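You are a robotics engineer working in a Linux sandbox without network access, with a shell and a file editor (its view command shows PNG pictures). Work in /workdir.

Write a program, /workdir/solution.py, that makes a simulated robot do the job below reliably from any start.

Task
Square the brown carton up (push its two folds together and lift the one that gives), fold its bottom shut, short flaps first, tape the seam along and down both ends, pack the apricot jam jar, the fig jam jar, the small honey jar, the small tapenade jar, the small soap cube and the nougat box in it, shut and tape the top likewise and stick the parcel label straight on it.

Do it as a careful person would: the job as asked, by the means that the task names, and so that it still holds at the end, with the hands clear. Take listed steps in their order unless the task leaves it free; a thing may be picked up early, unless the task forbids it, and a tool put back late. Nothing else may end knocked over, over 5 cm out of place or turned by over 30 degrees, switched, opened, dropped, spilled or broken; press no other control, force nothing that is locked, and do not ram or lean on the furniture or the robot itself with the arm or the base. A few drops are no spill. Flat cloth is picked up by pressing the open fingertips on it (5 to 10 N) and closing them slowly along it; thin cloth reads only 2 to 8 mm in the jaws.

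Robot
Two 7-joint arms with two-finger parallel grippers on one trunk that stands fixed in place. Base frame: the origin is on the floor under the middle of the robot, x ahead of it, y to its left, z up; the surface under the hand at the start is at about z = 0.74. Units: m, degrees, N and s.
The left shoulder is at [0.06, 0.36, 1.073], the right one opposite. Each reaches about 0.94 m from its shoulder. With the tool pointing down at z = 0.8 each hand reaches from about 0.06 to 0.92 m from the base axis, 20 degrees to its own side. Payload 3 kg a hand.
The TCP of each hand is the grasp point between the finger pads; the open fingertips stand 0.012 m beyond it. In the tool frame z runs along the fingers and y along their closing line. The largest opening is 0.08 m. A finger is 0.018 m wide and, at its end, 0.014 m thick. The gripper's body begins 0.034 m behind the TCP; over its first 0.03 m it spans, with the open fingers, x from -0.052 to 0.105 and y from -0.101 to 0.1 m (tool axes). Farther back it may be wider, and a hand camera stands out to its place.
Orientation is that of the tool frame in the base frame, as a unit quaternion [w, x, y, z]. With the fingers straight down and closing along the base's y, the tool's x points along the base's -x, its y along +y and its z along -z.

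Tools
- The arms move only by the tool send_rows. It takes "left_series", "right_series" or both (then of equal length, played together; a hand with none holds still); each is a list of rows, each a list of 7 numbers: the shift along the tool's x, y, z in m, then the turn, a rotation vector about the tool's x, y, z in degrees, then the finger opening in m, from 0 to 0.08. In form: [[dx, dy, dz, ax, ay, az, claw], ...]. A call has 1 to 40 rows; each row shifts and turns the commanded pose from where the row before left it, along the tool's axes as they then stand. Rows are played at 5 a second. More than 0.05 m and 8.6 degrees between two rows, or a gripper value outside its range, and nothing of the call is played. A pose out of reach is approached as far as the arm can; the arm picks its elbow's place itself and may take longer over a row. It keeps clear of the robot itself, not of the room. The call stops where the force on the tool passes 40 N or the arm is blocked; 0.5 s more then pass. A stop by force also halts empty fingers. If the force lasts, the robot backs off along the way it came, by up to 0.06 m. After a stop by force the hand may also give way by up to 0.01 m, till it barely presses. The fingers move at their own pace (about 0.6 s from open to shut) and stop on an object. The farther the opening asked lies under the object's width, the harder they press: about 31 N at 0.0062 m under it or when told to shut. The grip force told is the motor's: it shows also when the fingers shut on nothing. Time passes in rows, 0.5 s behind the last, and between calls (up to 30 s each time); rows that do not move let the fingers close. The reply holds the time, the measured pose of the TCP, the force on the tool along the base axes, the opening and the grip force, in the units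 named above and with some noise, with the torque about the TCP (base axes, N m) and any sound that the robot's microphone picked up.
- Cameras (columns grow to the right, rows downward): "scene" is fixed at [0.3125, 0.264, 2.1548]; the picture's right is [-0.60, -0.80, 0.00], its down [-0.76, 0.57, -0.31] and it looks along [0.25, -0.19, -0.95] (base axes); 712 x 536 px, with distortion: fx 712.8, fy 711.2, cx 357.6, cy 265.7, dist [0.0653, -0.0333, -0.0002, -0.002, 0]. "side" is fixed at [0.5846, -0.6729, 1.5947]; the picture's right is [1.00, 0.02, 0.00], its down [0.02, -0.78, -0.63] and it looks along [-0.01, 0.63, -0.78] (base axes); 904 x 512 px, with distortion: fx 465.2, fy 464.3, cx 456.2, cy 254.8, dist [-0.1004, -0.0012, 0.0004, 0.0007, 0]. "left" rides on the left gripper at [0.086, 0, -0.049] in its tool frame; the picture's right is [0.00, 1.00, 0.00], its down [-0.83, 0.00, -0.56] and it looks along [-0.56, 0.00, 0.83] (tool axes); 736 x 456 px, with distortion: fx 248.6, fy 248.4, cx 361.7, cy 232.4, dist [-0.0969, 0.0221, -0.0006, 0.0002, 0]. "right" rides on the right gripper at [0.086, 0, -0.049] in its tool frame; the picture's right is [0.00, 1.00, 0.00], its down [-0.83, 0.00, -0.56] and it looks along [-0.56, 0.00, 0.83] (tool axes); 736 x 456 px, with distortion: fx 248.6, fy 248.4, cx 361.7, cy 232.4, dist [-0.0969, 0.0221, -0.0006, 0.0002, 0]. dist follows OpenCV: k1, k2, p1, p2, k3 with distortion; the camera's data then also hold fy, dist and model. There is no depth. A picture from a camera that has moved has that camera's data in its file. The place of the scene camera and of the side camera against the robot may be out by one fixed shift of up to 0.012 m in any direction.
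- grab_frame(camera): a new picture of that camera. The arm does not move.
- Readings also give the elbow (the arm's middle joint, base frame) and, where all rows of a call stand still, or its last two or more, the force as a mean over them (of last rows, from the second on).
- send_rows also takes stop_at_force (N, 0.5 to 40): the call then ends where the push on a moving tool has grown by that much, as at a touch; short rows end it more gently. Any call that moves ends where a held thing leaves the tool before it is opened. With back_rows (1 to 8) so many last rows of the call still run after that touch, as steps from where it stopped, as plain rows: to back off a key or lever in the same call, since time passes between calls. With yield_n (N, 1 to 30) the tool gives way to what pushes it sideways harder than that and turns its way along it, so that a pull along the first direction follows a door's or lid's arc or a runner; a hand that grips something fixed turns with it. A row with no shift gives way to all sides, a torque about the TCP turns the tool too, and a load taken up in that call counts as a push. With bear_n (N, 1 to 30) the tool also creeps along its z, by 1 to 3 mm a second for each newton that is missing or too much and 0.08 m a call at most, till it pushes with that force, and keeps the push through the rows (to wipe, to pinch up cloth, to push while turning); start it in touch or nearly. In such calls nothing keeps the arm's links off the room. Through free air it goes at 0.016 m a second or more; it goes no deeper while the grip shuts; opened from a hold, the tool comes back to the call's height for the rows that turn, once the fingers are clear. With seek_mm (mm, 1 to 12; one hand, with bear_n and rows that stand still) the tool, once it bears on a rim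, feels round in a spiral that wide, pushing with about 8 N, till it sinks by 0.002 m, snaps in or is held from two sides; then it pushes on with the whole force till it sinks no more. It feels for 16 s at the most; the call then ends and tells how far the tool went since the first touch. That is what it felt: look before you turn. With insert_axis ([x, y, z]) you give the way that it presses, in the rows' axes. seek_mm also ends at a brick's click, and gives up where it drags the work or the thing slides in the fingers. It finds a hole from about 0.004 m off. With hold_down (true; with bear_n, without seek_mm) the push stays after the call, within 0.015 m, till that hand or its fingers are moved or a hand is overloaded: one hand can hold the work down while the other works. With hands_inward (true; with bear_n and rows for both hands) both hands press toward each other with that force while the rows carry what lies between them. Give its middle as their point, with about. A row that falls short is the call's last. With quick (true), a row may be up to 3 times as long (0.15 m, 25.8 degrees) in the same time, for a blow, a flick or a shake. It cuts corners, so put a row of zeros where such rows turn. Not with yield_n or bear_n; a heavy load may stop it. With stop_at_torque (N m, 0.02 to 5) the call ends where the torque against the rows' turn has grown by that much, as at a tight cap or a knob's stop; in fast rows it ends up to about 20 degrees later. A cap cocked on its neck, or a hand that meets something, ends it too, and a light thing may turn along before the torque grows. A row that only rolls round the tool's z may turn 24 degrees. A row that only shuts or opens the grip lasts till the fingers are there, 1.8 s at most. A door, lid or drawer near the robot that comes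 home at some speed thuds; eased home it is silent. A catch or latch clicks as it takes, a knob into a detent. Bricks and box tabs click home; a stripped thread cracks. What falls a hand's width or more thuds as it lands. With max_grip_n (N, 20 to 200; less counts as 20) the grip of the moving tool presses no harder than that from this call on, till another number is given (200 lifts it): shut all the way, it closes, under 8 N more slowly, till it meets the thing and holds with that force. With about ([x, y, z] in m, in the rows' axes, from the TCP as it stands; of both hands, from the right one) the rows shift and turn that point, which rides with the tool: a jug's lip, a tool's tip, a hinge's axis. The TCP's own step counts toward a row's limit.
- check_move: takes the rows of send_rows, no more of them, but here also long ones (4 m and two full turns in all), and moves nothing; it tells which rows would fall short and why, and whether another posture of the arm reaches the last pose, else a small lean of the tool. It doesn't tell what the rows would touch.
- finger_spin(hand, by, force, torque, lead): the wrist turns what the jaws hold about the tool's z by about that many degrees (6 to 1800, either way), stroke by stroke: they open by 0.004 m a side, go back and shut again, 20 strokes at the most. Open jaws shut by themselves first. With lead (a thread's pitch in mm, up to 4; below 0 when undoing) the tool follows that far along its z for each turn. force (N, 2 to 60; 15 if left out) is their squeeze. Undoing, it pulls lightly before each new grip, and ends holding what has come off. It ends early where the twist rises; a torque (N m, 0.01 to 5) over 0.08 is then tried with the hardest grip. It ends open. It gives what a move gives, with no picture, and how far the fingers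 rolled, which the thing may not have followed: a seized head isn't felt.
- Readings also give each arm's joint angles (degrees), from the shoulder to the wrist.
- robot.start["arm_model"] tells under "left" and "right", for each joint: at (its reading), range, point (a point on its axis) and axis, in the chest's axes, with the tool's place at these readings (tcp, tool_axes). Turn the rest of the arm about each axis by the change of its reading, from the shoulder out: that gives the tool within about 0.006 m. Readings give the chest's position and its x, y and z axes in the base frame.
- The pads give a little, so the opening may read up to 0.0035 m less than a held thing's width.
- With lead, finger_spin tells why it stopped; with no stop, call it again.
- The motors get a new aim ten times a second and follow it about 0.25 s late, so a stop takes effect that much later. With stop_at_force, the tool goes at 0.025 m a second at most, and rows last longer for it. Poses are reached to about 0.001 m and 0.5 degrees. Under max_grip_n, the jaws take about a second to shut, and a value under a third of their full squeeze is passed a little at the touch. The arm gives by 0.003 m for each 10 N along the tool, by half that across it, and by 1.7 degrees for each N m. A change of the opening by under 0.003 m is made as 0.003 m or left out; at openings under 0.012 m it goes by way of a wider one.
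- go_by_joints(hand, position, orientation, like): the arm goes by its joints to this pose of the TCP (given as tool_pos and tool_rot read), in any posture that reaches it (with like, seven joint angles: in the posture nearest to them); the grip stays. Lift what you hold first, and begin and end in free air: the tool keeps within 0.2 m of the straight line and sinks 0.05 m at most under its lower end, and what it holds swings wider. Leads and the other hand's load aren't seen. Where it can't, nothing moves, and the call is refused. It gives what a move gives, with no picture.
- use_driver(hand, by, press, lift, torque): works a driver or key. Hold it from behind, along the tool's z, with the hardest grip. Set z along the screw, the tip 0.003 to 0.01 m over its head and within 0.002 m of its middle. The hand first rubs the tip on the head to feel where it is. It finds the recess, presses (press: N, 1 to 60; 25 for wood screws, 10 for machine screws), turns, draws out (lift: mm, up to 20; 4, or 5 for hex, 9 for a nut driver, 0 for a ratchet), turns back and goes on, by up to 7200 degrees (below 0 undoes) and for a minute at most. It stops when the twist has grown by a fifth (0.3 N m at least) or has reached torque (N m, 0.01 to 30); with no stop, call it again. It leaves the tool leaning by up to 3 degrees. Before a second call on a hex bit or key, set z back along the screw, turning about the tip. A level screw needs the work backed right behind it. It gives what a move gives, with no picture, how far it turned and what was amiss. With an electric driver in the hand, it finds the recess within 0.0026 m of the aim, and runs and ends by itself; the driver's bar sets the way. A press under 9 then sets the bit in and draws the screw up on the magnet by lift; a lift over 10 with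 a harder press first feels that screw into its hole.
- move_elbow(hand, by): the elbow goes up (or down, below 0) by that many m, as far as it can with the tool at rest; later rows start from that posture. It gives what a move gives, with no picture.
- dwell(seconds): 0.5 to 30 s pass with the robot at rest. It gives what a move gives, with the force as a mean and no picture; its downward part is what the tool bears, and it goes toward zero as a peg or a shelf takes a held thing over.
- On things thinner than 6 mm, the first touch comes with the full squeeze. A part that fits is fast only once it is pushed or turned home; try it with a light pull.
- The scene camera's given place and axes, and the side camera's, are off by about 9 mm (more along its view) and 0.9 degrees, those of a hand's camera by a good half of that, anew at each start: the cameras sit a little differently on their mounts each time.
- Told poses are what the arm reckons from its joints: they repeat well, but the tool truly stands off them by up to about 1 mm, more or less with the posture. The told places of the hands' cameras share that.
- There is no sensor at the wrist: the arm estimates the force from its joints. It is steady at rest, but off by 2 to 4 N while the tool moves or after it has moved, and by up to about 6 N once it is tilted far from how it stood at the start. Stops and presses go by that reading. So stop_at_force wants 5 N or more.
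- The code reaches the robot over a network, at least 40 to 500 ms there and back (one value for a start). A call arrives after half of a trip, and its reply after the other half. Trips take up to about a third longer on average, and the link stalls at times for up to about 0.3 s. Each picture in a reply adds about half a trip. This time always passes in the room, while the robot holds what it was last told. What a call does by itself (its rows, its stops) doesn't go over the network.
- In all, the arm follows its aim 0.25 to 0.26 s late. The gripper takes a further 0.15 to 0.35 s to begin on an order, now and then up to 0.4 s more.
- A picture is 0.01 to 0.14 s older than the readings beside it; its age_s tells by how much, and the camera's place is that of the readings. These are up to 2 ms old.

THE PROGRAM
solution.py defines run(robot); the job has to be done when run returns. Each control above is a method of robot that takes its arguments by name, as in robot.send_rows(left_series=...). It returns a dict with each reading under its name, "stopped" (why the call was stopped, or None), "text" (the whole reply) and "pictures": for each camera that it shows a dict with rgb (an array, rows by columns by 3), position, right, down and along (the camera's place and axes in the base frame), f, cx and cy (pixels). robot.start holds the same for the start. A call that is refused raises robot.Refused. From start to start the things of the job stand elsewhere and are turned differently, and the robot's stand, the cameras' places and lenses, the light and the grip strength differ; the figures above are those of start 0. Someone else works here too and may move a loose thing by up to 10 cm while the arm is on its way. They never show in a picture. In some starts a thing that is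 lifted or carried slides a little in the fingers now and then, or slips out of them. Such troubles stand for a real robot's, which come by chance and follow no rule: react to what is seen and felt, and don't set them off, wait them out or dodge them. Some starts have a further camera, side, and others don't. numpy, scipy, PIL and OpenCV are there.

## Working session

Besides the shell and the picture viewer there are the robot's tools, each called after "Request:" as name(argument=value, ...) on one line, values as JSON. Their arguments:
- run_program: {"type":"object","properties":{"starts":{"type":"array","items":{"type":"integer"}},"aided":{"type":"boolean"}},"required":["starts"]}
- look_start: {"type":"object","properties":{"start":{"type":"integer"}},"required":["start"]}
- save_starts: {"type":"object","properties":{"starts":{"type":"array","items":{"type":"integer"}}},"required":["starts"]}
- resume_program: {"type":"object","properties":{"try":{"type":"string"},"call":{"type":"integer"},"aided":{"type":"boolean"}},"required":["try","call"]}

Start 0 reads:
clock: 0.0
left_tool_pos: [0.4068, 0.3649, 1.0456]
left_tool_rot: [-0.001, 0.0, 1.0, 0.0]
left_force: [0.0, 0.0, 0.0]
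left_torque: [0.0, 0.0, 0.0]
left_width: 0.08
left_grasp_force: 0.1
left_joint angles: [-5.2, -34.9, 4.3, 155.7, 2.8, 59.2, -3.1]
left_elbow: [-0.052, 0.344, 1.379]
right_tool_pos: [0.4838, -0.0435, 0.9835]
right_tool_rot: [0.0, 0.0, 1.0, 0.0]
right_force: [0.0, 0.0, 0.0]
right_torque: [0.0, 0.0, 0.0]
right_width: 0.08
right_grasp_force: 0.2
right_joint angles: [31.0, 3.1, 5.8, 128.6, -0.4, 48.3, 37.1]
right_elbow: [0.1401, -0.3021, 1.3839]
chest position: [-0.0, -0.0001, 1.073]
chest axes: [[1.0, -0.0004, 0.0], [0.0004, 1.0, 0.0], [0.0, 0.0, 1.0]]
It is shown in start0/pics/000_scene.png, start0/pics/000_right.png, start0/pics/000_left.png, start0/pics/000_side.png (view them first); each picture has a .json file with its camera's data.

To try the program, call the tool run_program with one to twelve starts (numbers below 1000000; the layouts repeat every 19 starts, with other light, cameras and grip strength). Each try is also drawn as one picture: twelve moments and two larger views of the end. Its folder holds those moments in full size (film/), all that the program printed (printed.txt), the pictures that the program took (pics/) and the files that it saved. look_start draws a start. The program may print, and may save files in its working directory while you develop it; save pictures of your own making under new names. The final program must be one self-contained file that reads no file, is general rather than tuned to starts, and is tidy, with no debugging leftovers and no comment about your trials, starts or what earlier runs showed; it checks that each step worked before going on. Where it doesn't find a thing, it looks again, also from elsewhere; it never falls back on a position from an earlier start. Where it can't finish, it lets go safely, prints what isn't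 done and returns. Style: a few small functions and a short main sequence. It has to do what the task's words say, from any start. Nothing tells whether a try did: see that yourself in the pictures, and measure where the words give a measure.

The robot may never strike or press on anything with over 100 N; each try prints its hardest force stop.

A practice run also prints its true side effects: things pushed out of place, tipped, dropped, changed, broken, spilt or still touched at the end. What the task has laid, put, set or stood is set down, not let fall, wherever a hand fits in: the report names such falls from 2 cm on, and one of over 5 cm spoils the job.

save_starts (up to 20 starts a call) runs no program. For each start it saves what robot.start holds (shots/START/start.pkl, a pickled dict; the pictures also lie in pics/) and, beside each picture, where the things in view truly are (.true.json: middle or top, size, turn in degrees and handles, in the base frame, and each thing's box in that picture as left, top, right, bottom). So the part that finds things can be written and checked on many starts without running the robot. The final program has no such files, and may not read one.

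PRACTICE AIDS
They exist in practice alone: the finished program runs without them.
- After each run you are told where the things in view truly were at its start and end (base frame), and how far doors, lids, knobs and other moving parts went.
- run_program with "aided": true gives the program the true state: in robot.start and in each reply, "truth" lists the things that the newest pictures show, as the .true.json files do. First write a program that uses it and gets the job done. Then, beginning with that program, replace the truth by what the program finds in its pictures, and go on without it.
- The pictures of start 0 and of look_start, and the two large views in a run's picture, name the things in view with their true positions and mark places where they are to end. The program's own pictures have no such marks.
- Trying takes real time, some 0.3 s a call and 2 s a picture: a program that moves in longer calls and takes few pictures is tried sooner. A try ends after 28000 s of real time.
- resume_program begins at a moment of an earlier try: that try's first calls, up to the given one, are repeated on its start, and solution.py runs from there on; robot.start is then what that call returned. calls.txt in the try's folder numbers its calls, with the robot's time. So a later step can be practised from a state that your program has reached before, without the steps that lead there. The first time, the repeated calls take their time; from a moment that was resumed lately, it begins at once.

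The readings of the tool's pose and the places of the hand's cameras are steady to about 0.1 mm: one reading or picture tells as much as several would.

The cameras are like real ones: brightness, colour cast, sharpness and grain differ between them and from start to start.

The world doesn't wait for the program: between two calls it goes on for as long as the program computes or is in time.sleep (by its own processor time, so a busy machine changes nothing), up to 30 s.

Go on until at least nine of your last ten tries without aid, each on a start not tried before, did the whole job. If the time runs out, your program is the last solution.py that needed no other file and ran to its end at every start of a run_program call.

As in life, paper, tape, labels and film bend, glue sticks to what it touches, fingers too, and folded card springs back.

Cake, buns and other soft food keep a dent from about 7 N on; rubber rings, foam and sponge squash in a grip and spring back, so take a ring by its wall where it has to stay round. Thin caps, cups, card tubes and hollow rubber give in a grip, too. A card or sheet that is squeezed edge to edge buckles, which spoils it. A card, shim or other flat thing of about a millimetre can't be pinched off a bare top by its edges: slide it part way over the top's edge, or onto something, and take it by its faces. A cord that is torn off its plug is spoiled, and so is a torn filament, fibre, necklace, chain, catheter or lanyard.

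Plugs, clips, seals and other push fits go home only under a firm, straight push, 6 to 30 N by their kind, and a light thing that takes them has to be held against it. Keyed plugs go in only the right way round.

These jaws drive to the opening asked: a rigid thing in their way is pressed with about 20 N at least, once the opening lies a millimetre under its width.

```bash
cd /workdir; ls -laR . | head -50; cat start0/pics/*.json; nproc; free -g; python3 -c "import numpy, scipy, cv2, PIL, sys; print(sys.version, numpy.__version__, scipy.__version__, cv2.__version__)"
```

```text
.:
total 16
drwxr-xr-x  4 agent agent 4096 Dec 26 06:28 .
drwxr-xr-x 22 root  root  4096 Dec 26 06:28 ..
drwxr-xr-x  2 agent agent 4096 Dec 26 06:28 pics
drwxr-xr-x  3 agent agent 4096 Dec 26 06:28 start0

./pics:
total 8
drwxr-xr-x 2 agent agent 4096 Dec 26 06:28 .
drwxr-xr-x 4 agent agent 4096 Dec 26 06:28 ..

./start0:
total 12
drwxr-xr-x 3 agent agent 4096 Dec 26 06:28 .
drwxr-xr-x 4 agent agent 4096 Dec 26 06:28 ..
drwxr-xr-x 2 agent agent 4096 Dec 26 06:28 pics

./start0/pics:
total 2008
drwxr-xr-x 2 agent agent   4096 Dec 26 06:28 .
drwxr-xr-x 3 agent agent   4096 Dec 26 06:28 ..
-rw-r--r-- 1 agent agent    274 Jan  1  1970 000_left.json
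-rw-r--r-- 1 agent agent 406871 Jan  1  1970 000_left.png
-rw-r--r-- 1 agent agent    273 Jan  1  1970 000_right.json
-rw-r--r-- 1 agent agent 424053 Jan  1  1970 000_right.png
-rw-r--r-- 1 agent agent    277 Jan  1  1970 000_scene.json
-rw-r--r-- 1 agent agent 551330 Jan  1  1970 000_scene.png
-rw-r--r-- 1 agent agent    275 Jan  1  1970 000_side.json
-rw-r--r-- 1 agent agent 639395 Jan  1  1970 000_side.png
{"position": [0.3212, 0.3645, 1.0944], "right": [-0.0013, 1.0, 0.0012], "down": [0.8271, 0.0004, 0.5621], "along": [0.5621, 0.0017, -0.8271], "f": 248.6, "cx": 361.7, "cy": 232.4, "fy": 248.4, "dist": [-0.0969, 0.0221, -0.0006, 0.0002, 0], "model": "radial", "age_s": 0.019}{"position": [0.3979, -0.0433, 1.0328], "right": [0.0004, 1.0, 0.0012], "down": [0.8259, -0.001, 0.5638], "along": [0.5638, 0.0008, -0.8259], "f": 248.6, "cx": 361.7, "cy": 232.4, "fy": 248.4, "dist": [-0.0969, 0.0221, -0.0006, 0.0002, 0], "model": "radial", "age_s": 0.03}{"position": [0.3125, 0.264, 2.1548], "right": [-0.5963, -0.8028, 0.0], "down": [-0.7621, 0.5661, -0.3141], "along": [0.2521, -0.1873, -0.9494], "f": 712.8, "cx": 357.6, "cy": 265.7, "fy": 711.2, "dist": [0.0653, -0.0333, -0.0002, -0.002, 0], "model": "radial", "age_s": 0.014}{"position": [0.5846, -0.6729, 1.5947], "right": [0.9998, 0.022, 0.0], "down": [0.0171, -0.7783, -0.6277], "along": [-0.0138, 0.6275, -0.7785], "f": 465.2, "cx": 456.2, "cy": 254.8, "fy": 464.3, "dist": [-0.1004, -0.0012, 0.0004, 0.0007, 0], "model": "radial", "age_s": 0.02}2
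               total        used        free      shared  buff/cache   available
Mem:               3           0           3           0           0           3
Swap:              0           0           0
3.13.15 (main, Aug  5 2026, 12:25:43) [GCC 15.3.0] 2.3.5 1.16.1 4.12.0
```

View /workdir/start0/pics/000_scene.png

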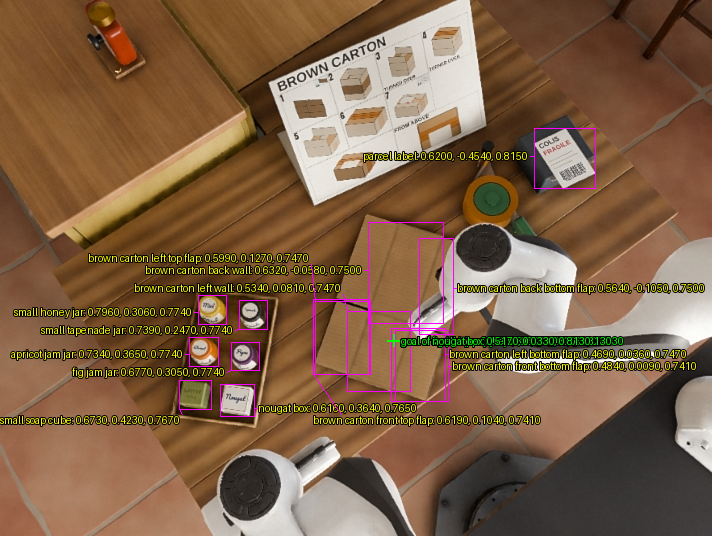

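View /workdir/start0/pics/000_side.png

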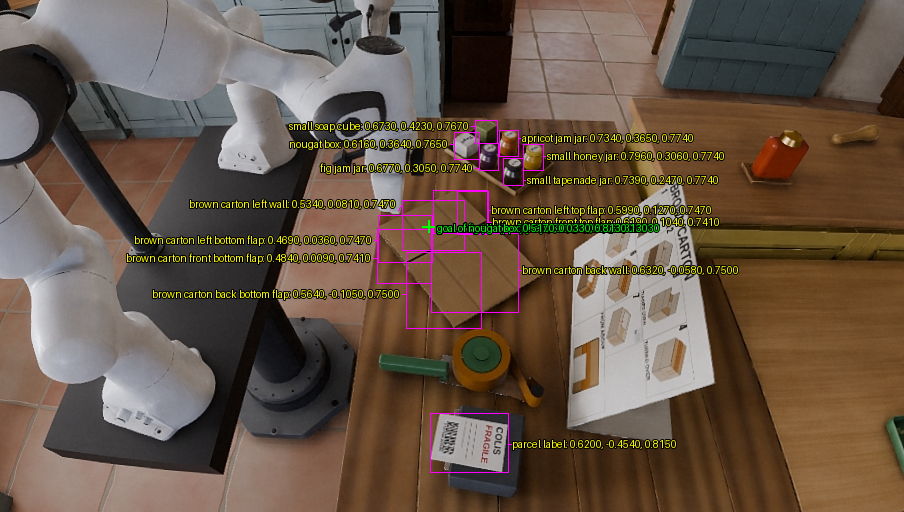

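View /workdir/start0/pics/000_left.png

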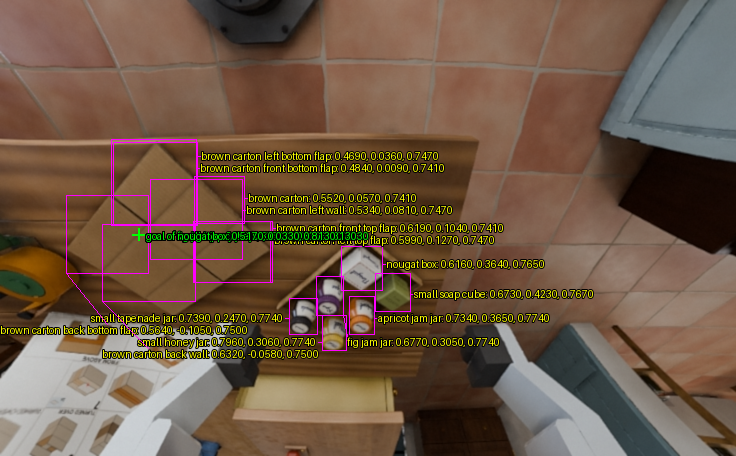

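View /workdir/start0/pics/000_right.png

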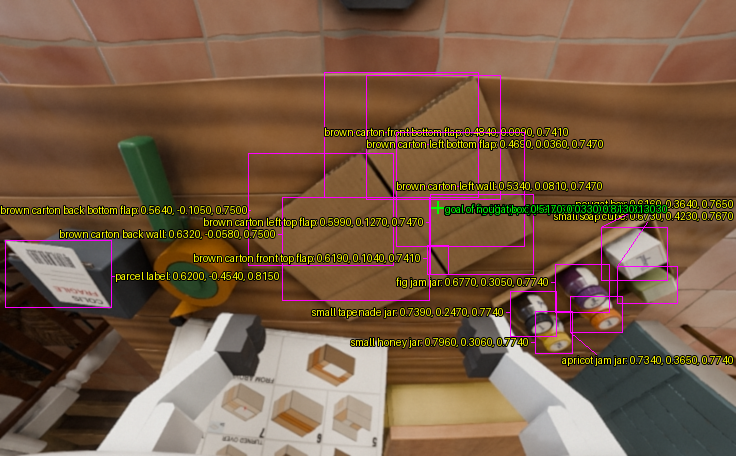

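Request:
save_starts(starts=[0,1,2,3,4,5,6,7,8,9,10,11,12,13,14,15,16,17,18])

```text
shots/0: start.pkl, pics/000_scene.true.json, pics/000_right.true.json, pics/000_left.true.json, pics/000_side.true.json
shots/1: start.pkl, pics/000_scene.true.json, pics/000_right.true.json, pics/000_left.true.json, pics/000_side.true.json
shots/2: start.pkl, pics/000_scene.true.json, pics/000_right.true.json, pics/000_left.true.json, pics/000_side.true.json
shots/3: start.pkl, pics/000_scene.true.json, pics/000_right.true.json, pics/000_left.true.json, pics/000_side.true.json
shots/4: start.pkl, pics/000_scene.true.json, pics/000_right.true.json, pics/000_left.true.json, pics/000_side.true.json
shots/5: start.pkl, pics/000_scene.true.json, pics/000_right.true.json, pics/000_left.true.json, pics/000_side.true.json
shots/6: start.pkl, pics/000_scene.true.json, pics/000_right.true.json, pics/000_left.true.json, pics/000_side.true.json
shots/7: start.pkl, pics/000_scene.true.json, pics/000_right.true.json, pics/000_left.true.json, pics/000_side.true.json
shots/8: start.pkl, pics/000_scene.true.json, pics/000_right.true.json, pics/000_left.true.json, pics/000_side.true.json
shots/9: start.pkl, pics/000_scene.true.json, pics/000_right.true.json, pics/000_left.true.json, pics/000_side.true.json
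shots/10: start.pkl, pics/000_scene.true.json, pics/000_right.true.json, pics/000_left.true.json, pics/000_side.true.json
shots/11: start.pkl, pics/000_scene.true.json, pics/000_right.true.json, pics/000_left.true.json, pics/000_side.true.json
shots/12: start.pkl, pics/000_scene.true.json, pics/000_right.true.json, pics/000_left.true.json, pics/000_side.true.json
shots/13: start.pkl, pics/000_scene.true.json, pics/000_right.true.json, pics/000_left.true.json, pics/000_side.true.json
shots/14: start.pkl, pics/000_scene.true.json, pics/000_right.true.json, pics/000_left.true.json, pics/000_side.true.json
shots/15: start.pkl, pics/000_scene.true.json, pics/000_right.true.json, pics/000_left.true.json, pics/000_side.true.json
shots/16: start.pkl, pics/000_scene.true.json, pics/000_right.true.json, pics/000_left.true.json, pics/000_side.true.json
shots/17: start.pkl, pics/000_scene.true.json, pics/000_right.true.json, pics/000_left.true.json, pics/000_side.true.json
shots/18: start.pkl, pics/000_scene.true.json, pics/000_right.true.json, pics/000_left.true.json, pics/000_side.true.json
```

```bash
cd /workdir; ls -R shots/0; cat shots/0/pics/000_scene.true.json; echo; cat shots/0/pics/000_side.true.json; python3 -c "
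import pickle
s=pickle.load(open('shots/0/start.pkl','rb'))
for k,v in s.items():
    if k!='pictures': print(k,repr(v))
print({k:{a:(b if a!='rgb' else b.shape) for a,b in v.items()} for k,v in s['pictures'].items()})
"
```

```text
shots/0:
pics
start.pkl

shots/0/pics:
000_left.json
000_left.png
000_left.true.json
000_right.json
000_right.png
000_right.true.json
000_scene.json
000_scene.png
000_scene.true.json
000_side.json
000_side.png
000_side.true.json
{"time_s": 0.0, "things": [{"name": "brown carton", "centre": [0.552, 0.057, 0.741], "size": [0.2, 0.095, 0.003], "yaw": -55.0, "tilt": 0, "foot_top_z": [0.74, 0.743]}, {"name": "apricot jam jar", "centre": [0.734, 0.365, 0.774], "size": [0.049, 0.049, 0.058], "yaw": -134.0, "tilt": 0, "foot_top_z": [0.745, 0.803], "box": [189, 337, 218, 366]}, {"name": "brown carton inside", "top": [0.517, 0.033, 0.813], "size": [0.188, 0.128], "yaw": -55.0}, {"name": "fig jam jar", "centre": [0.677, 0.305, 0.774], "size": [0.049, 0.049, 0.058], "yaw": -134.0, "tilt": 0, "foot_top_z": [0.745, 0.803], "box": [231, 342, 259, 370]}, {"name": "small honey jar", "centre": [0.796, 0.306, 0.774], "size": [0.049, 0.049, 0.058], "yaw": -134.0, "tilt": 0, "foot_top_z": [0.745, 0.803], "box": [198, 295, 226, 324]}, {"name": "small tapenade jar", "centre": [0.739, 0.247, 0.774], "size": [0.049, 0.049, 0.058], "yaw": -134.0, "tilt": 0, "foot_top_z": [0.745, 0.803], "box": [239, 300, 267, 329]}, {"name": "small soap cube", "centre": [0.673, 0.423, 0.767], "size": [0.046, 0.046, 0.045], "yaw": -134.0, "tilt": 0, "foot_top_z": [0.745, 0.79], "box": [179, 380, 211, 409]}, {"name": "nougat box", "centre": [0.616, 0.364, 0.765], "size": [0.05, 0.05, 0.04], "yaw": -134.0, "tilt": 0, "foot_top_z": [0.745, 0.785], "box": [220, 384, 254, 416]}, {"name": "parcel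 label", "centre": [0.62, -0.454, 0.815], "size": [0.076, 0.114, 0.0], "yaw": -99.0, "tilt": 0, "foot_top_z": [0.814, 0.816], "box": [534, 128, 595, 188]}, {"name": "brown carton front bottom flap", "centre": [0.484, 0.009, 0.741], "handles": [[0.443, 0.02, 0.741]], "moves": "turns", "axis": [-0.58, 0.82, 0.0], "pivot": [0.513, 0.03, 0.741], "now": 0.0, "shut_open": [90.0, 0.0], "box": [395, 330, 448, 401]}, {"name": "brown carton left bottom flap", "centre": [0.469, 0.036, 0.747], "handles": [[0.46, 0.002, 0.748]], "moves": "turns", "axis": [0.57, -0.82, 0.03], "pivot": [0.498, 0.056, 0.747], "now": 0.0, "shut_open": [90.0, 0.0], "box": [391, 328, 445, 401]}, {"name": "brown carton back bottom flap", "centre": [0.564, -0.105, 0.75], "handles": [[0.561, -0.147, 0.75]], "moves": "turns", "axis": [0.58, -0.82, 0.0], "pivot": [0.593, -0.085, 0.75], "now": 0.0, "shut_open": [90.0, 0.0], "box": [419, 238, 453, 334]}, {"name": "brown carton left wall", "centre": [0.534, 0.081, 0.747], "moves": "turns", "axis": [-0.82, -0.58, 0.0], "pivot": [0.574, 0.024, 0.748], "now": 2.0, "shut_open": [90.0, 0.0], "box": [347, 311, 410, 391]}, {"name": "brown carton back wall", "centre": [0.632, -0.058, 0.75], "moves": "turns", "axis": [-0.82, -0.58, 0.0], "pivot": [0.689, -0.139, 0.748], "now": 178.0, "shut_open": [90.0, 0.0], "box": [368, 222, 443, 323]}, {"name": "brown carton left top flap", "centre": [0.599, 0.127, 0.747], "handles": [[0.622, 0.143, 0.747]], "moves": "turns", "axis": [-0.57, 0.82, -0.03], "pivot": [0.57, 0.107, 0.747], "now": 0.0, "shut_open": [90.0, 0.0], "box": [315, 301, 370, 374]}, {"name": "brown carton front top flap", "centre": [0.619, 0.104, 0.741], "handles": [[0.642, 0.12, 0.741]], "moves": "turns", "axis": [0.58, -0.82, 0.0], "pivot": [0.59, 0.084, 0.741], "now":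 0.0, "shut_open": [90.0, 0.0], "box": [313, 299, 369, 374]}]}
{"time_s": 0.0, "things": [{"name": "brown carton", "centre": [0.552, 0.057, 0.741], "size": [0.2, 0.095, 0.003], "yaw": -55.0, "tilt": 0, "foot_top_z": [0.74, 0.743]}, {"name": "apricot jam jar", "centre": [0.734, 0.365, 0.774], "size": [0.049, 0.049, 0.058], "yaw": -134.0, "tilt": 0, "foot_top_z": [0.745, 0.803], "box": [499, 130, 518, 156]}, {"name": "brown carton inside", "top": [0.517, 0.033, 0.813], "size": [0.188, 0.128], "yaw": -55.0}, {"name": "fig jam jar", "centre": [0.677, 0.305, 0.774], "size": [0.049, 0.049, 0.058], "yaw": -134.0, "tilt": 0, "foot_top_z": [0.745, 0.803], "box": [479, 143, 498, 170]}, {"name": "small honey jar", "centre": [0.796, 0.306, 0.774], "size": [0.049, 0.049, 0.058], "yaw": -134.0, "tilt": 0, "foot_top_z": [0.745, 0.803], "box": [523, 144, 543, 170]}, {"name": "small tapenade jar", "centre": [0.739, 0.247, 0.774], "size": [0.049, 0.049, 0.058], "yaw": -134.0, "tilt": 0, "foot_top_z": [0.745, 0.803], "box": [503, 158, 523, 185]}, {"name": "small soap cube", "centre": [0.673, 0.423, 0.767], "size": [0.046, 0.046, 0.045], "yaw": -134.0, "tilt": 0, "foot_top_z": [0.745, 0.79], "box": [475, 120, 497, 143]}, {"name": "nougat box", "centre": [0.616, 0.364, 0.765], "size": [0.05, 0.05, 0.04], "yaw": -134.0, "tilt": 0, "foot_top_z": [0.745, 0.785], "box": [454, 132, 479, 159]}, {"name": "parcel label", "centre": [0.62, -0.454, 0.815], "size": [0.076, 0.114, 0.0], "yaw": -99.0, "tilt": 0, "foot_top_z": [0.814, 0.816], "box": [430, 413, 508, 472]}, {"name": "brown carton front bottom flap", "centre": [0.484, 0.009, 0.741], "handles": [[0.443, 0.02, 0.741]], "moves": "turns", "axis": [-0.58, 0.82, 0.0], "pivot": [0.513, 0.03, 0.741], "now": 0.0, "shut_open": [90.0, 0.0], "box": [377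, 229, 431, 283]}, {"name": "brown carton left bottom flap", "centre": [0.469, 0.036, 0.747], "handles": [[0.46, 0.002, 0.748]], "moves": "turns", "axis": [0.57, -0.82, 0.03], "pivot": [0.498, 0.056, 0.747], "now": 0.0, "shut_open": [90.0, 0.0], "box": [378, 215, 432, 262]}, {"name": "brown carton back bottom flap", "centre": [0.564, -0.105, 0.75], "handles": [[0.561, -0.147, 0.75]], "moves": "turns", "axis": [0.58, -0.82, 0.0], "pivot": [0.593, -0.085, 0.75], "now": 0.0, "shut_open": [90.0, 0.0], "box": [406, 252, 481, 328]}, {"name": "brown carton left wall", "centre": [0.534, 0.081, 0.747], "moves": "turns", "axis": [-0.82, -0.58, 0.0], "pivot": [0.574, 0.024, 0.748], "now": 2.0, "shut_open": [90.0, 0.0], "box": [402, 200, 464, 250]}, {"name": "brown carton back wall", "centre": [0.632, -0.058, 0.75], "moves": "turns", "axis": [-0.82, -0.58, 0.0], "pivot": [0.689, -0.139, 0.748], "now": 178.0, "shut_open": [90.0, 0.0], "box": [431, 233, 518, 312]}, {"name": "brown carton left top flap", "centre": [0.599, 0.127, 0.747], "handles": [[0.622, 0.143, 0.747]], "moves": "turns", "axis": [-0.57, 0.82, -0.03], "pivot": [0.57, 0.107, 0.747], "now": 0.0, "shut_open": [90.0, 0.0], "box": [433, 190, 487, 233]}, {"name": "brown carton front top flap", "centre": [0.619, 0.104, 0.741], "handles": [[0.642, 0.12, 0.741]], "moves": "turns", "axis": [0.58, -0.82, 0.0], "pivot": [0.59, 0.084, 0.741], "now": 0.0, "shut_open": [90.0, 0.0], "box": [457, 191, 488, 234]}]}stopped None
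text 'clock: 0.0\nleft_tool_pos: [0.4068, 0.3649, 1.0456]\nleft_tool_rot: [-0.001, 0.0, 1.0, 0.0]\nleft_force: [0.0, 0.0, 0.0]\nleft_torque: [0.0, 0.0, 0.0]\nleft_width: 0.08\nleft_grasp_force: 0.1\nleft_joint angles: [-5.2, -34.9, 4.3, 155.7, 2.8, 59.2, -3.1]\nleft_elbow: [-0.052, 0.344, 1.379]\nright_tool_pos: [0.4838, -0.0435, 0.9835]\nright_tool_rot: [0.0, 0.0, 1.0, 0.0]\nright_force: [0.0, 0.0, 0.0]\nright_torque: [0.0, 0.0, 0.0]\nright_width: 0.08\nright_grasp_force: 0.2\nright_joint angles: [31.0, 3.1, 5.8, 128.6, -0.4, 48.3, 37.1]\nright_elbow: [0.1401, -0.3021, 1.3839]\nchest position: [-0.0, -0.0001, 1.073]\nchest axes: [[1.0, -0.0004, 0.0], [0.0004, 1.0, 0.0], [0.0, 0.0, 1.0]]'
clock 0.0
left_tool_pos [0.4068, 0.3649, 1.0456]
left_tool_rot [-0.001, 0.0, 1.0, 0.0]
left_force [0.0, 0.0, 0.0]
left_torque [0.0, 0.0, 0.0]
left_width 0.08
left_grasp_force 0.1
left_joint angles [-5.2, -34.9, 4.3, 155.7, 2.8, 59.2, -3.1]
left_elbow [-0.052, 0.344, 1.379]
right_tool_pos [0.4838, -0.0435, 0.9835]
right_tool_rot [0.0, 0.0, 1.0, 0.0]
right_force [0.0, 0.0, 0.0]
right_torque [0.0, 0.0, 0.0]
right_width 0.08
right_grasp_force 0.2
right_joint angles [31.0, 3.1, 5.8, 128.6, -0.4, 48.3, 37.1]
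right_elbow [0.1401, -0.3021, 1.3839]
chest position [-0.0, -0.0001, 1.073]
chest axes [[1.0, -0.0004, 0.0], [0.0004, 1.0, 0.0], [0.0, 0.0, 1.0]]
arm_model {'left': {'at': [-5.22, -34.88, 4.26, 155.75, 2.82, 59.16, -3.11], 'range': [[-164.0, 164.0], [-99.0, 99.0], [-164.0, 164.0], [6.0, 174.0], [-164.0, 164.0], [-33.0, 179.0], [-209.0, 119.0]], 'point': [[0.06, 0.36, 0.0], [0.06, 0.36, 0.0], [-0.12, 0.3436, 0.2592], [-0.0522, 0.3436, 0.3063], [0.3192, 0.3601, 0.1797], [0.3192, 0.3601, 0.1797], [0.407, 0.365, 0.0726]], 'axis': [[0.0, 0.0, -1.0], [-0.091, 0.9959, 0.0], [0.5695, 0.052, -0.8203], [-0.03, 0.9986, 0.0425], [-0.8566, -0.0476, 0.5137], [-0.0553, 0.9985, 0.0003], [0.0013, -0.0003, 1.0]], 'slides': [False, False, False, False, False, False, False], 'tcp': [0.4068, 0.3651, -0.0274], 'tool_axes': [[-1.0, -0.0011, 0.0013], [-0.0011, 1.0, 0.0003], [-0.0013, 0.0003, -1.0]]}, 'right': {'at': [31.03, 3.09, 5.77, 128.62, -0.41, 48.26, 37.08], 'range': [[-164.0, 164.0], [-99.0, 99.0], [-164.0, 164.0], [6.0, 174.0], [-164.0, 164.0], [-33.0, 179.0], [-209.0, 119.0]], 'point': [[0.06, -0.36, 0.0], [0.06, -0.36, 0.0], [0.0746, -0.3512, 0.3155], [0.1405, -0.3019, 0.3111], [0.4135, -0.0965, 0.1173], [0.4135, -0.0965, 0.1173], [0.4838, -0.0434, 0.0104]], 'axis': [[0.0, 0.0, 1.0], [-0.5154, 0.8569, 0.0], [0.0461, 0.0277, 0.9986], [-0.5989, 0.8008, 0.0054], [0.5959, 0.4501, -0.6651], [-0.6027, 0.798, 0.0], [0.0007, 0.0006, -1.0]], 'slides': [False, False, False, False, False, False, False], 'tcp': [0.4839, -0.0433, -0.0896], 'tool_axes': [[-1.0, 0.0003, -0.0007], [0.0003, 1.0, 0.0006], [0.0007, 0.0006, -1.0]]}}
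{'scene': {'position': array([0.3125, 0.264 , 2.1548]), 'right': array([-0.5963, -0.8028,  0.    ]), 'down': array([-0.7621,  0.5661, -0.3141]), 'along': array([ 0.2521, -0.1873, -0.9494]), 'f': 712.8, 'cx': 357.6, 'cy': 265.7, 'fy': 711.2, 'dist': array([ 0.0653, -0.0333, -0.0002, -0.002 ,  0.    ]), 'model': 'radial', 'age_s': 0.014, 'rgb': (536, 712, 3)}, 'right': {'position': array([ 0.3979, -0.0433,  1.0328]), 'right': array([4.0e-04, 1.0e+00, 1.2e-03]), 'down': array([ 0.8259, -0.001 ,  0.5638]), 'along': array([ 5.638e-01,  8.000e-04, -8.259e-01]), 'f': 248.6, 'cx': 361.7, 'cy': 232.4, 'fy': 248.4, 'dist': array([-0.0969,  0.0221, -0.0006,  0.0002,  0.    ]), 'model': 'radial', 'age_s': 0.03, 'rgb': (456, 736, 3)}, 'left': {'position': array([0.3212, 0.3645, 1.0944]), 'right': array([-0.0013,  1.    ,  0.0012]), 'down': array([8.271e-01, 4.000e-04, 5.621e-01]), 'along': array([ 0.5621,  0.0017, -0.8271]), 'f': 248.6, 'cx': 361.7, 'cy': 232.4, 'fy': 248.4, 'dist': array([-0.0969,  0.0221, -0.0006,  0.0002,  0.    ]), 'model': 'radial', 'age_s': 0.019, 'rgb': (456, 736, 3)}, 'side': {'position': array([ 0.5846, -0.6729,  1.5947]), 'right': array([0.9998, 0.022 , 0.    ]), 'down': array([ 0.0171, -0.7783, -0.6277]), 'along': array([-0.0138,  0.6275, -0.7785]), 'f': 465.2, 'cx': 456.2, 'cy': 254.8, 'fy': 464.3, 'dist': array([-0.1004, -0.0012,  0.0004,  0.0007,  0.    ]), 'model': 'radial', 'age_s': 0.02, 'rgb': (512, 904, 3)}}
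```

```bash
cd /workdir; mkdir -p v; python3 -c "
import pickle, cv2, numpy as np
ims=[]
for i in range(19):
    s=pickle.load(open(f'shots/{i}/start.pkl','rb'))
    im=s['pictures']['scene']['rgb'][:,:,::-1].copy()
    print(i,im.shape,list(s['pictures']),s['pictures']['scene']['position'],s['pictures']['scene']['f'],s['chest position'],s['left_tool_pos'],s['right_tool_pos'], s['pictures']['left']['rgb'].shape, s['pictures']['left']['f'])
    im=cv2.resize(im,(712,536))
    cv2.putText(im,str(i),(10,30),0,1,(0,255,0),2)
    ims.append(im)
ims.append(ims[0]*0)
for k in range(0,20,6):
    g=ims[k:k+6]
    while len(g)<6: g.append(ims[0]*0)
    cv2.imwrite(f'v/m{k}.png',np.vstack([np.hstack(g[:3]),np.hstack(g[3:])]))
s=pickle.load(open(f'shots/0/start.pkl','rb'))
im=s['pictures']['scene']['rgb'][:,:,::-1]
cv2.imwrite('v/a.png',cv2.resize(im[0:230,250:510],None,fx=5,fy=5,interpolation=cv2.INTER_CUBIC))
im=s['pictures']['side']['rgb'][:,:,::-1]
cv2.imwrite('v/b.png',cv2.resize(im[170:512,350:740],None,fx=3.5,fy=3.5,interpolation=cv2.INTER_CUBIC))
"
```

```text
0 (536, 712, 3) ['scene', 'right', 'left', 'side'] [0.3125 0.264  2.1548] 712.8 [-0.0, -0.0001, 1.073] [0.4068, 0.3649, 1.0456] [0.4838, -0.0435, 0.9835] (456, 736, 3) 248.6
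1 (536, 712, 3) ['scene', 'right', 'left', 'side'] [2.2160e-01 1.0000e-03 2.1433e+00] 712.8 [0.0001, 0.0, 1.073] [0.4735, 0.2909, 1.0003] [0.6423, -0.2173, 1.0266] (456, 736, 3) 248.6
2 (536, 712, 3) ['scene', 'right', 'left', 'side'] [0.8468 0.0515 1.8396] 548.2 [0.0001, -0.0, 1.073] [0.4222, 0.3647, 1.0412] [0.5526, -0.0237, 1.0269] (456, 736, 3) 248.6
3 (536, 712, 3) ['scene', 'right', 'left', 'side'] [ 0.657  -0.0108  1.8296] 367.2 [0.0002, 0.0, 1.0732] [0.5497, 0.3173, 1.0728] [0.57, -0.143, 1.0253] (456, 736, 3) 248.6
4 (536, 712, 3) ['scene', 'right', 'left', 'side'] [0.3266 0.0172 1.8337] 565.7 [-0.0, -0.0, 1.0729] [0.5209, 0.3273, 0.9815] [0.6154, -0.1938, 1.0643] (456, 736, 3) 248.6
5 (536, 712, 3) ['scene', 'right', 'left', 'side'] [0.2321 0.1319 2.2033] 712.8 [-0.0, -0.0, 1.073] [0.4452, 0.3987, 1.0006] [0.4058, -0.061, 1.0577] (456, 736, 3) 248.6
6 (536, 712, 3) ['scene', 'right', 'left', 'side'] [0.7696 0.0034 1.8318] 410.7 [-0.0, 0.0, 1.0731] [0.5135, 0.176, 1.0088] [0.4767, -0.2186, 1.0882] (456, 736, 3) 248.6
7 (536, 712, 3) ['scene', 'right', 'left', 'side'] [0.2302 0.1543 1.9849] 712.8 [0.0, 0.0, 1.073] [0.3051, 0.7011, 1.0648] [0.4788, -0.0777, 1.0116] (456, 736, 3) 248.6
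8 (536, 712, 3) ['scene', 'right', 'left', 'side'] [0.2897 0.     1.8399] 603.2 [0.0, 0.0001, 1.073] [0.5061, 0.4437, 1.0088] [0.4831, -0.0454, 1.0374] (456, 736, 3) 248.6
9 (536, 712, 3) ['scene', 'right', 'left', 'side'] [0.5982 0.0756 1.8363] 466.9 [0.0, -0.0, 1.0729] [0.4923, 0.348, 1.072] [0.4786, -0.0801, 1.016] (456, 736, 3) 248.6
10 (536, 712, 3) ['scene', 'right', 'left', 'side'] [0.5168 0.3844 1.8185] 425.2 [-0.0002, 0.0001, 1.0731] [0.5532, 0.4082, 1.0206] [0.4829, -0.0464, 1.0066] (456, 736, 3) 248.6
11 (536, 712, 3) ['scene', 'right', 'left', 'side'] [0.3582 0.0209 1.8252] 535.1 [0.0001, 0.0001, 1.073] [0.5233, 0.3516, 1.0153] [0.5836, -0.1666, 1.0347] (456, 736, 3) 248.6
12 (536, 712, 3) ['scene', 'right', 'left', 'side'] [ 0.1295 -0.1632  2.1059] 712.8 [0.0001, -0.0, 1.073] [0.5392, 0.3359, 1.0488] [0.6691, -0.2015, 1.0874] (456, 736, 3) 248.6
13 (536, 712, 3) ['scene', 'right', 'left', 'side'] [0.304  0.3271 2.1889] 712.8 [0.0001, 0.0002, 1.073] [0.5234, 0.451, 1.0133] [0.6537, -0.0165, 1.0703] (456, 736, 3) 248.6
14 (536, 712, 3) ['scene', 'right', 'left', 'side'] [0.4948 0.1449 1.8425] 510.7 [0.0002, -0.0001, 1.073] [0.4362, 0.4838, 1.0085] [0.6582, -0.0237, 1.0753] (456, 736, 3) 248.6
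15 (536, 712, 3) ['scene', 'right', 'left', 'side'] [0.4337 0.2139 1.9157] 612.1 [-0.0, 0.0001, 1.0731] [0.3978, 0.4619, 1.008] [0.6131, 0.0292, 1.0514] (456, 736, 3) 248.6
16 (536, 712, 3) ['scene', 'right', 'left', 'side'] [0.3707 0.0717 1.8163] 547.8 [0.0001, -0.0002, 1.0732] [0.4957, 0.3558, 1.0457] [0.5745, -0.1336, 1.0031] (456, 736, 3) 248.6
17 (536, 712, 3) ['scene', 'right', 'left', 'side'] [ 0.3174 -0.0084  1.7435] 576.5 [-0.0002, -0.0001, 1.073] [0.5394, 0.3371, 1.07] [0.6086, -0.1642, 0.9965] (456, 736, 3) 248.6
18 (536, 712, 3) ['scene', 'right', 'left', 'side'] [0.6245 0.1174 1.7992] 455.8 [-0.0, 0.0002, 1.0729] [0.5379, 0.2453, 1.0233] [0.5116, -0.1936, 1.0746] (456, 736, 3) 248.6
```

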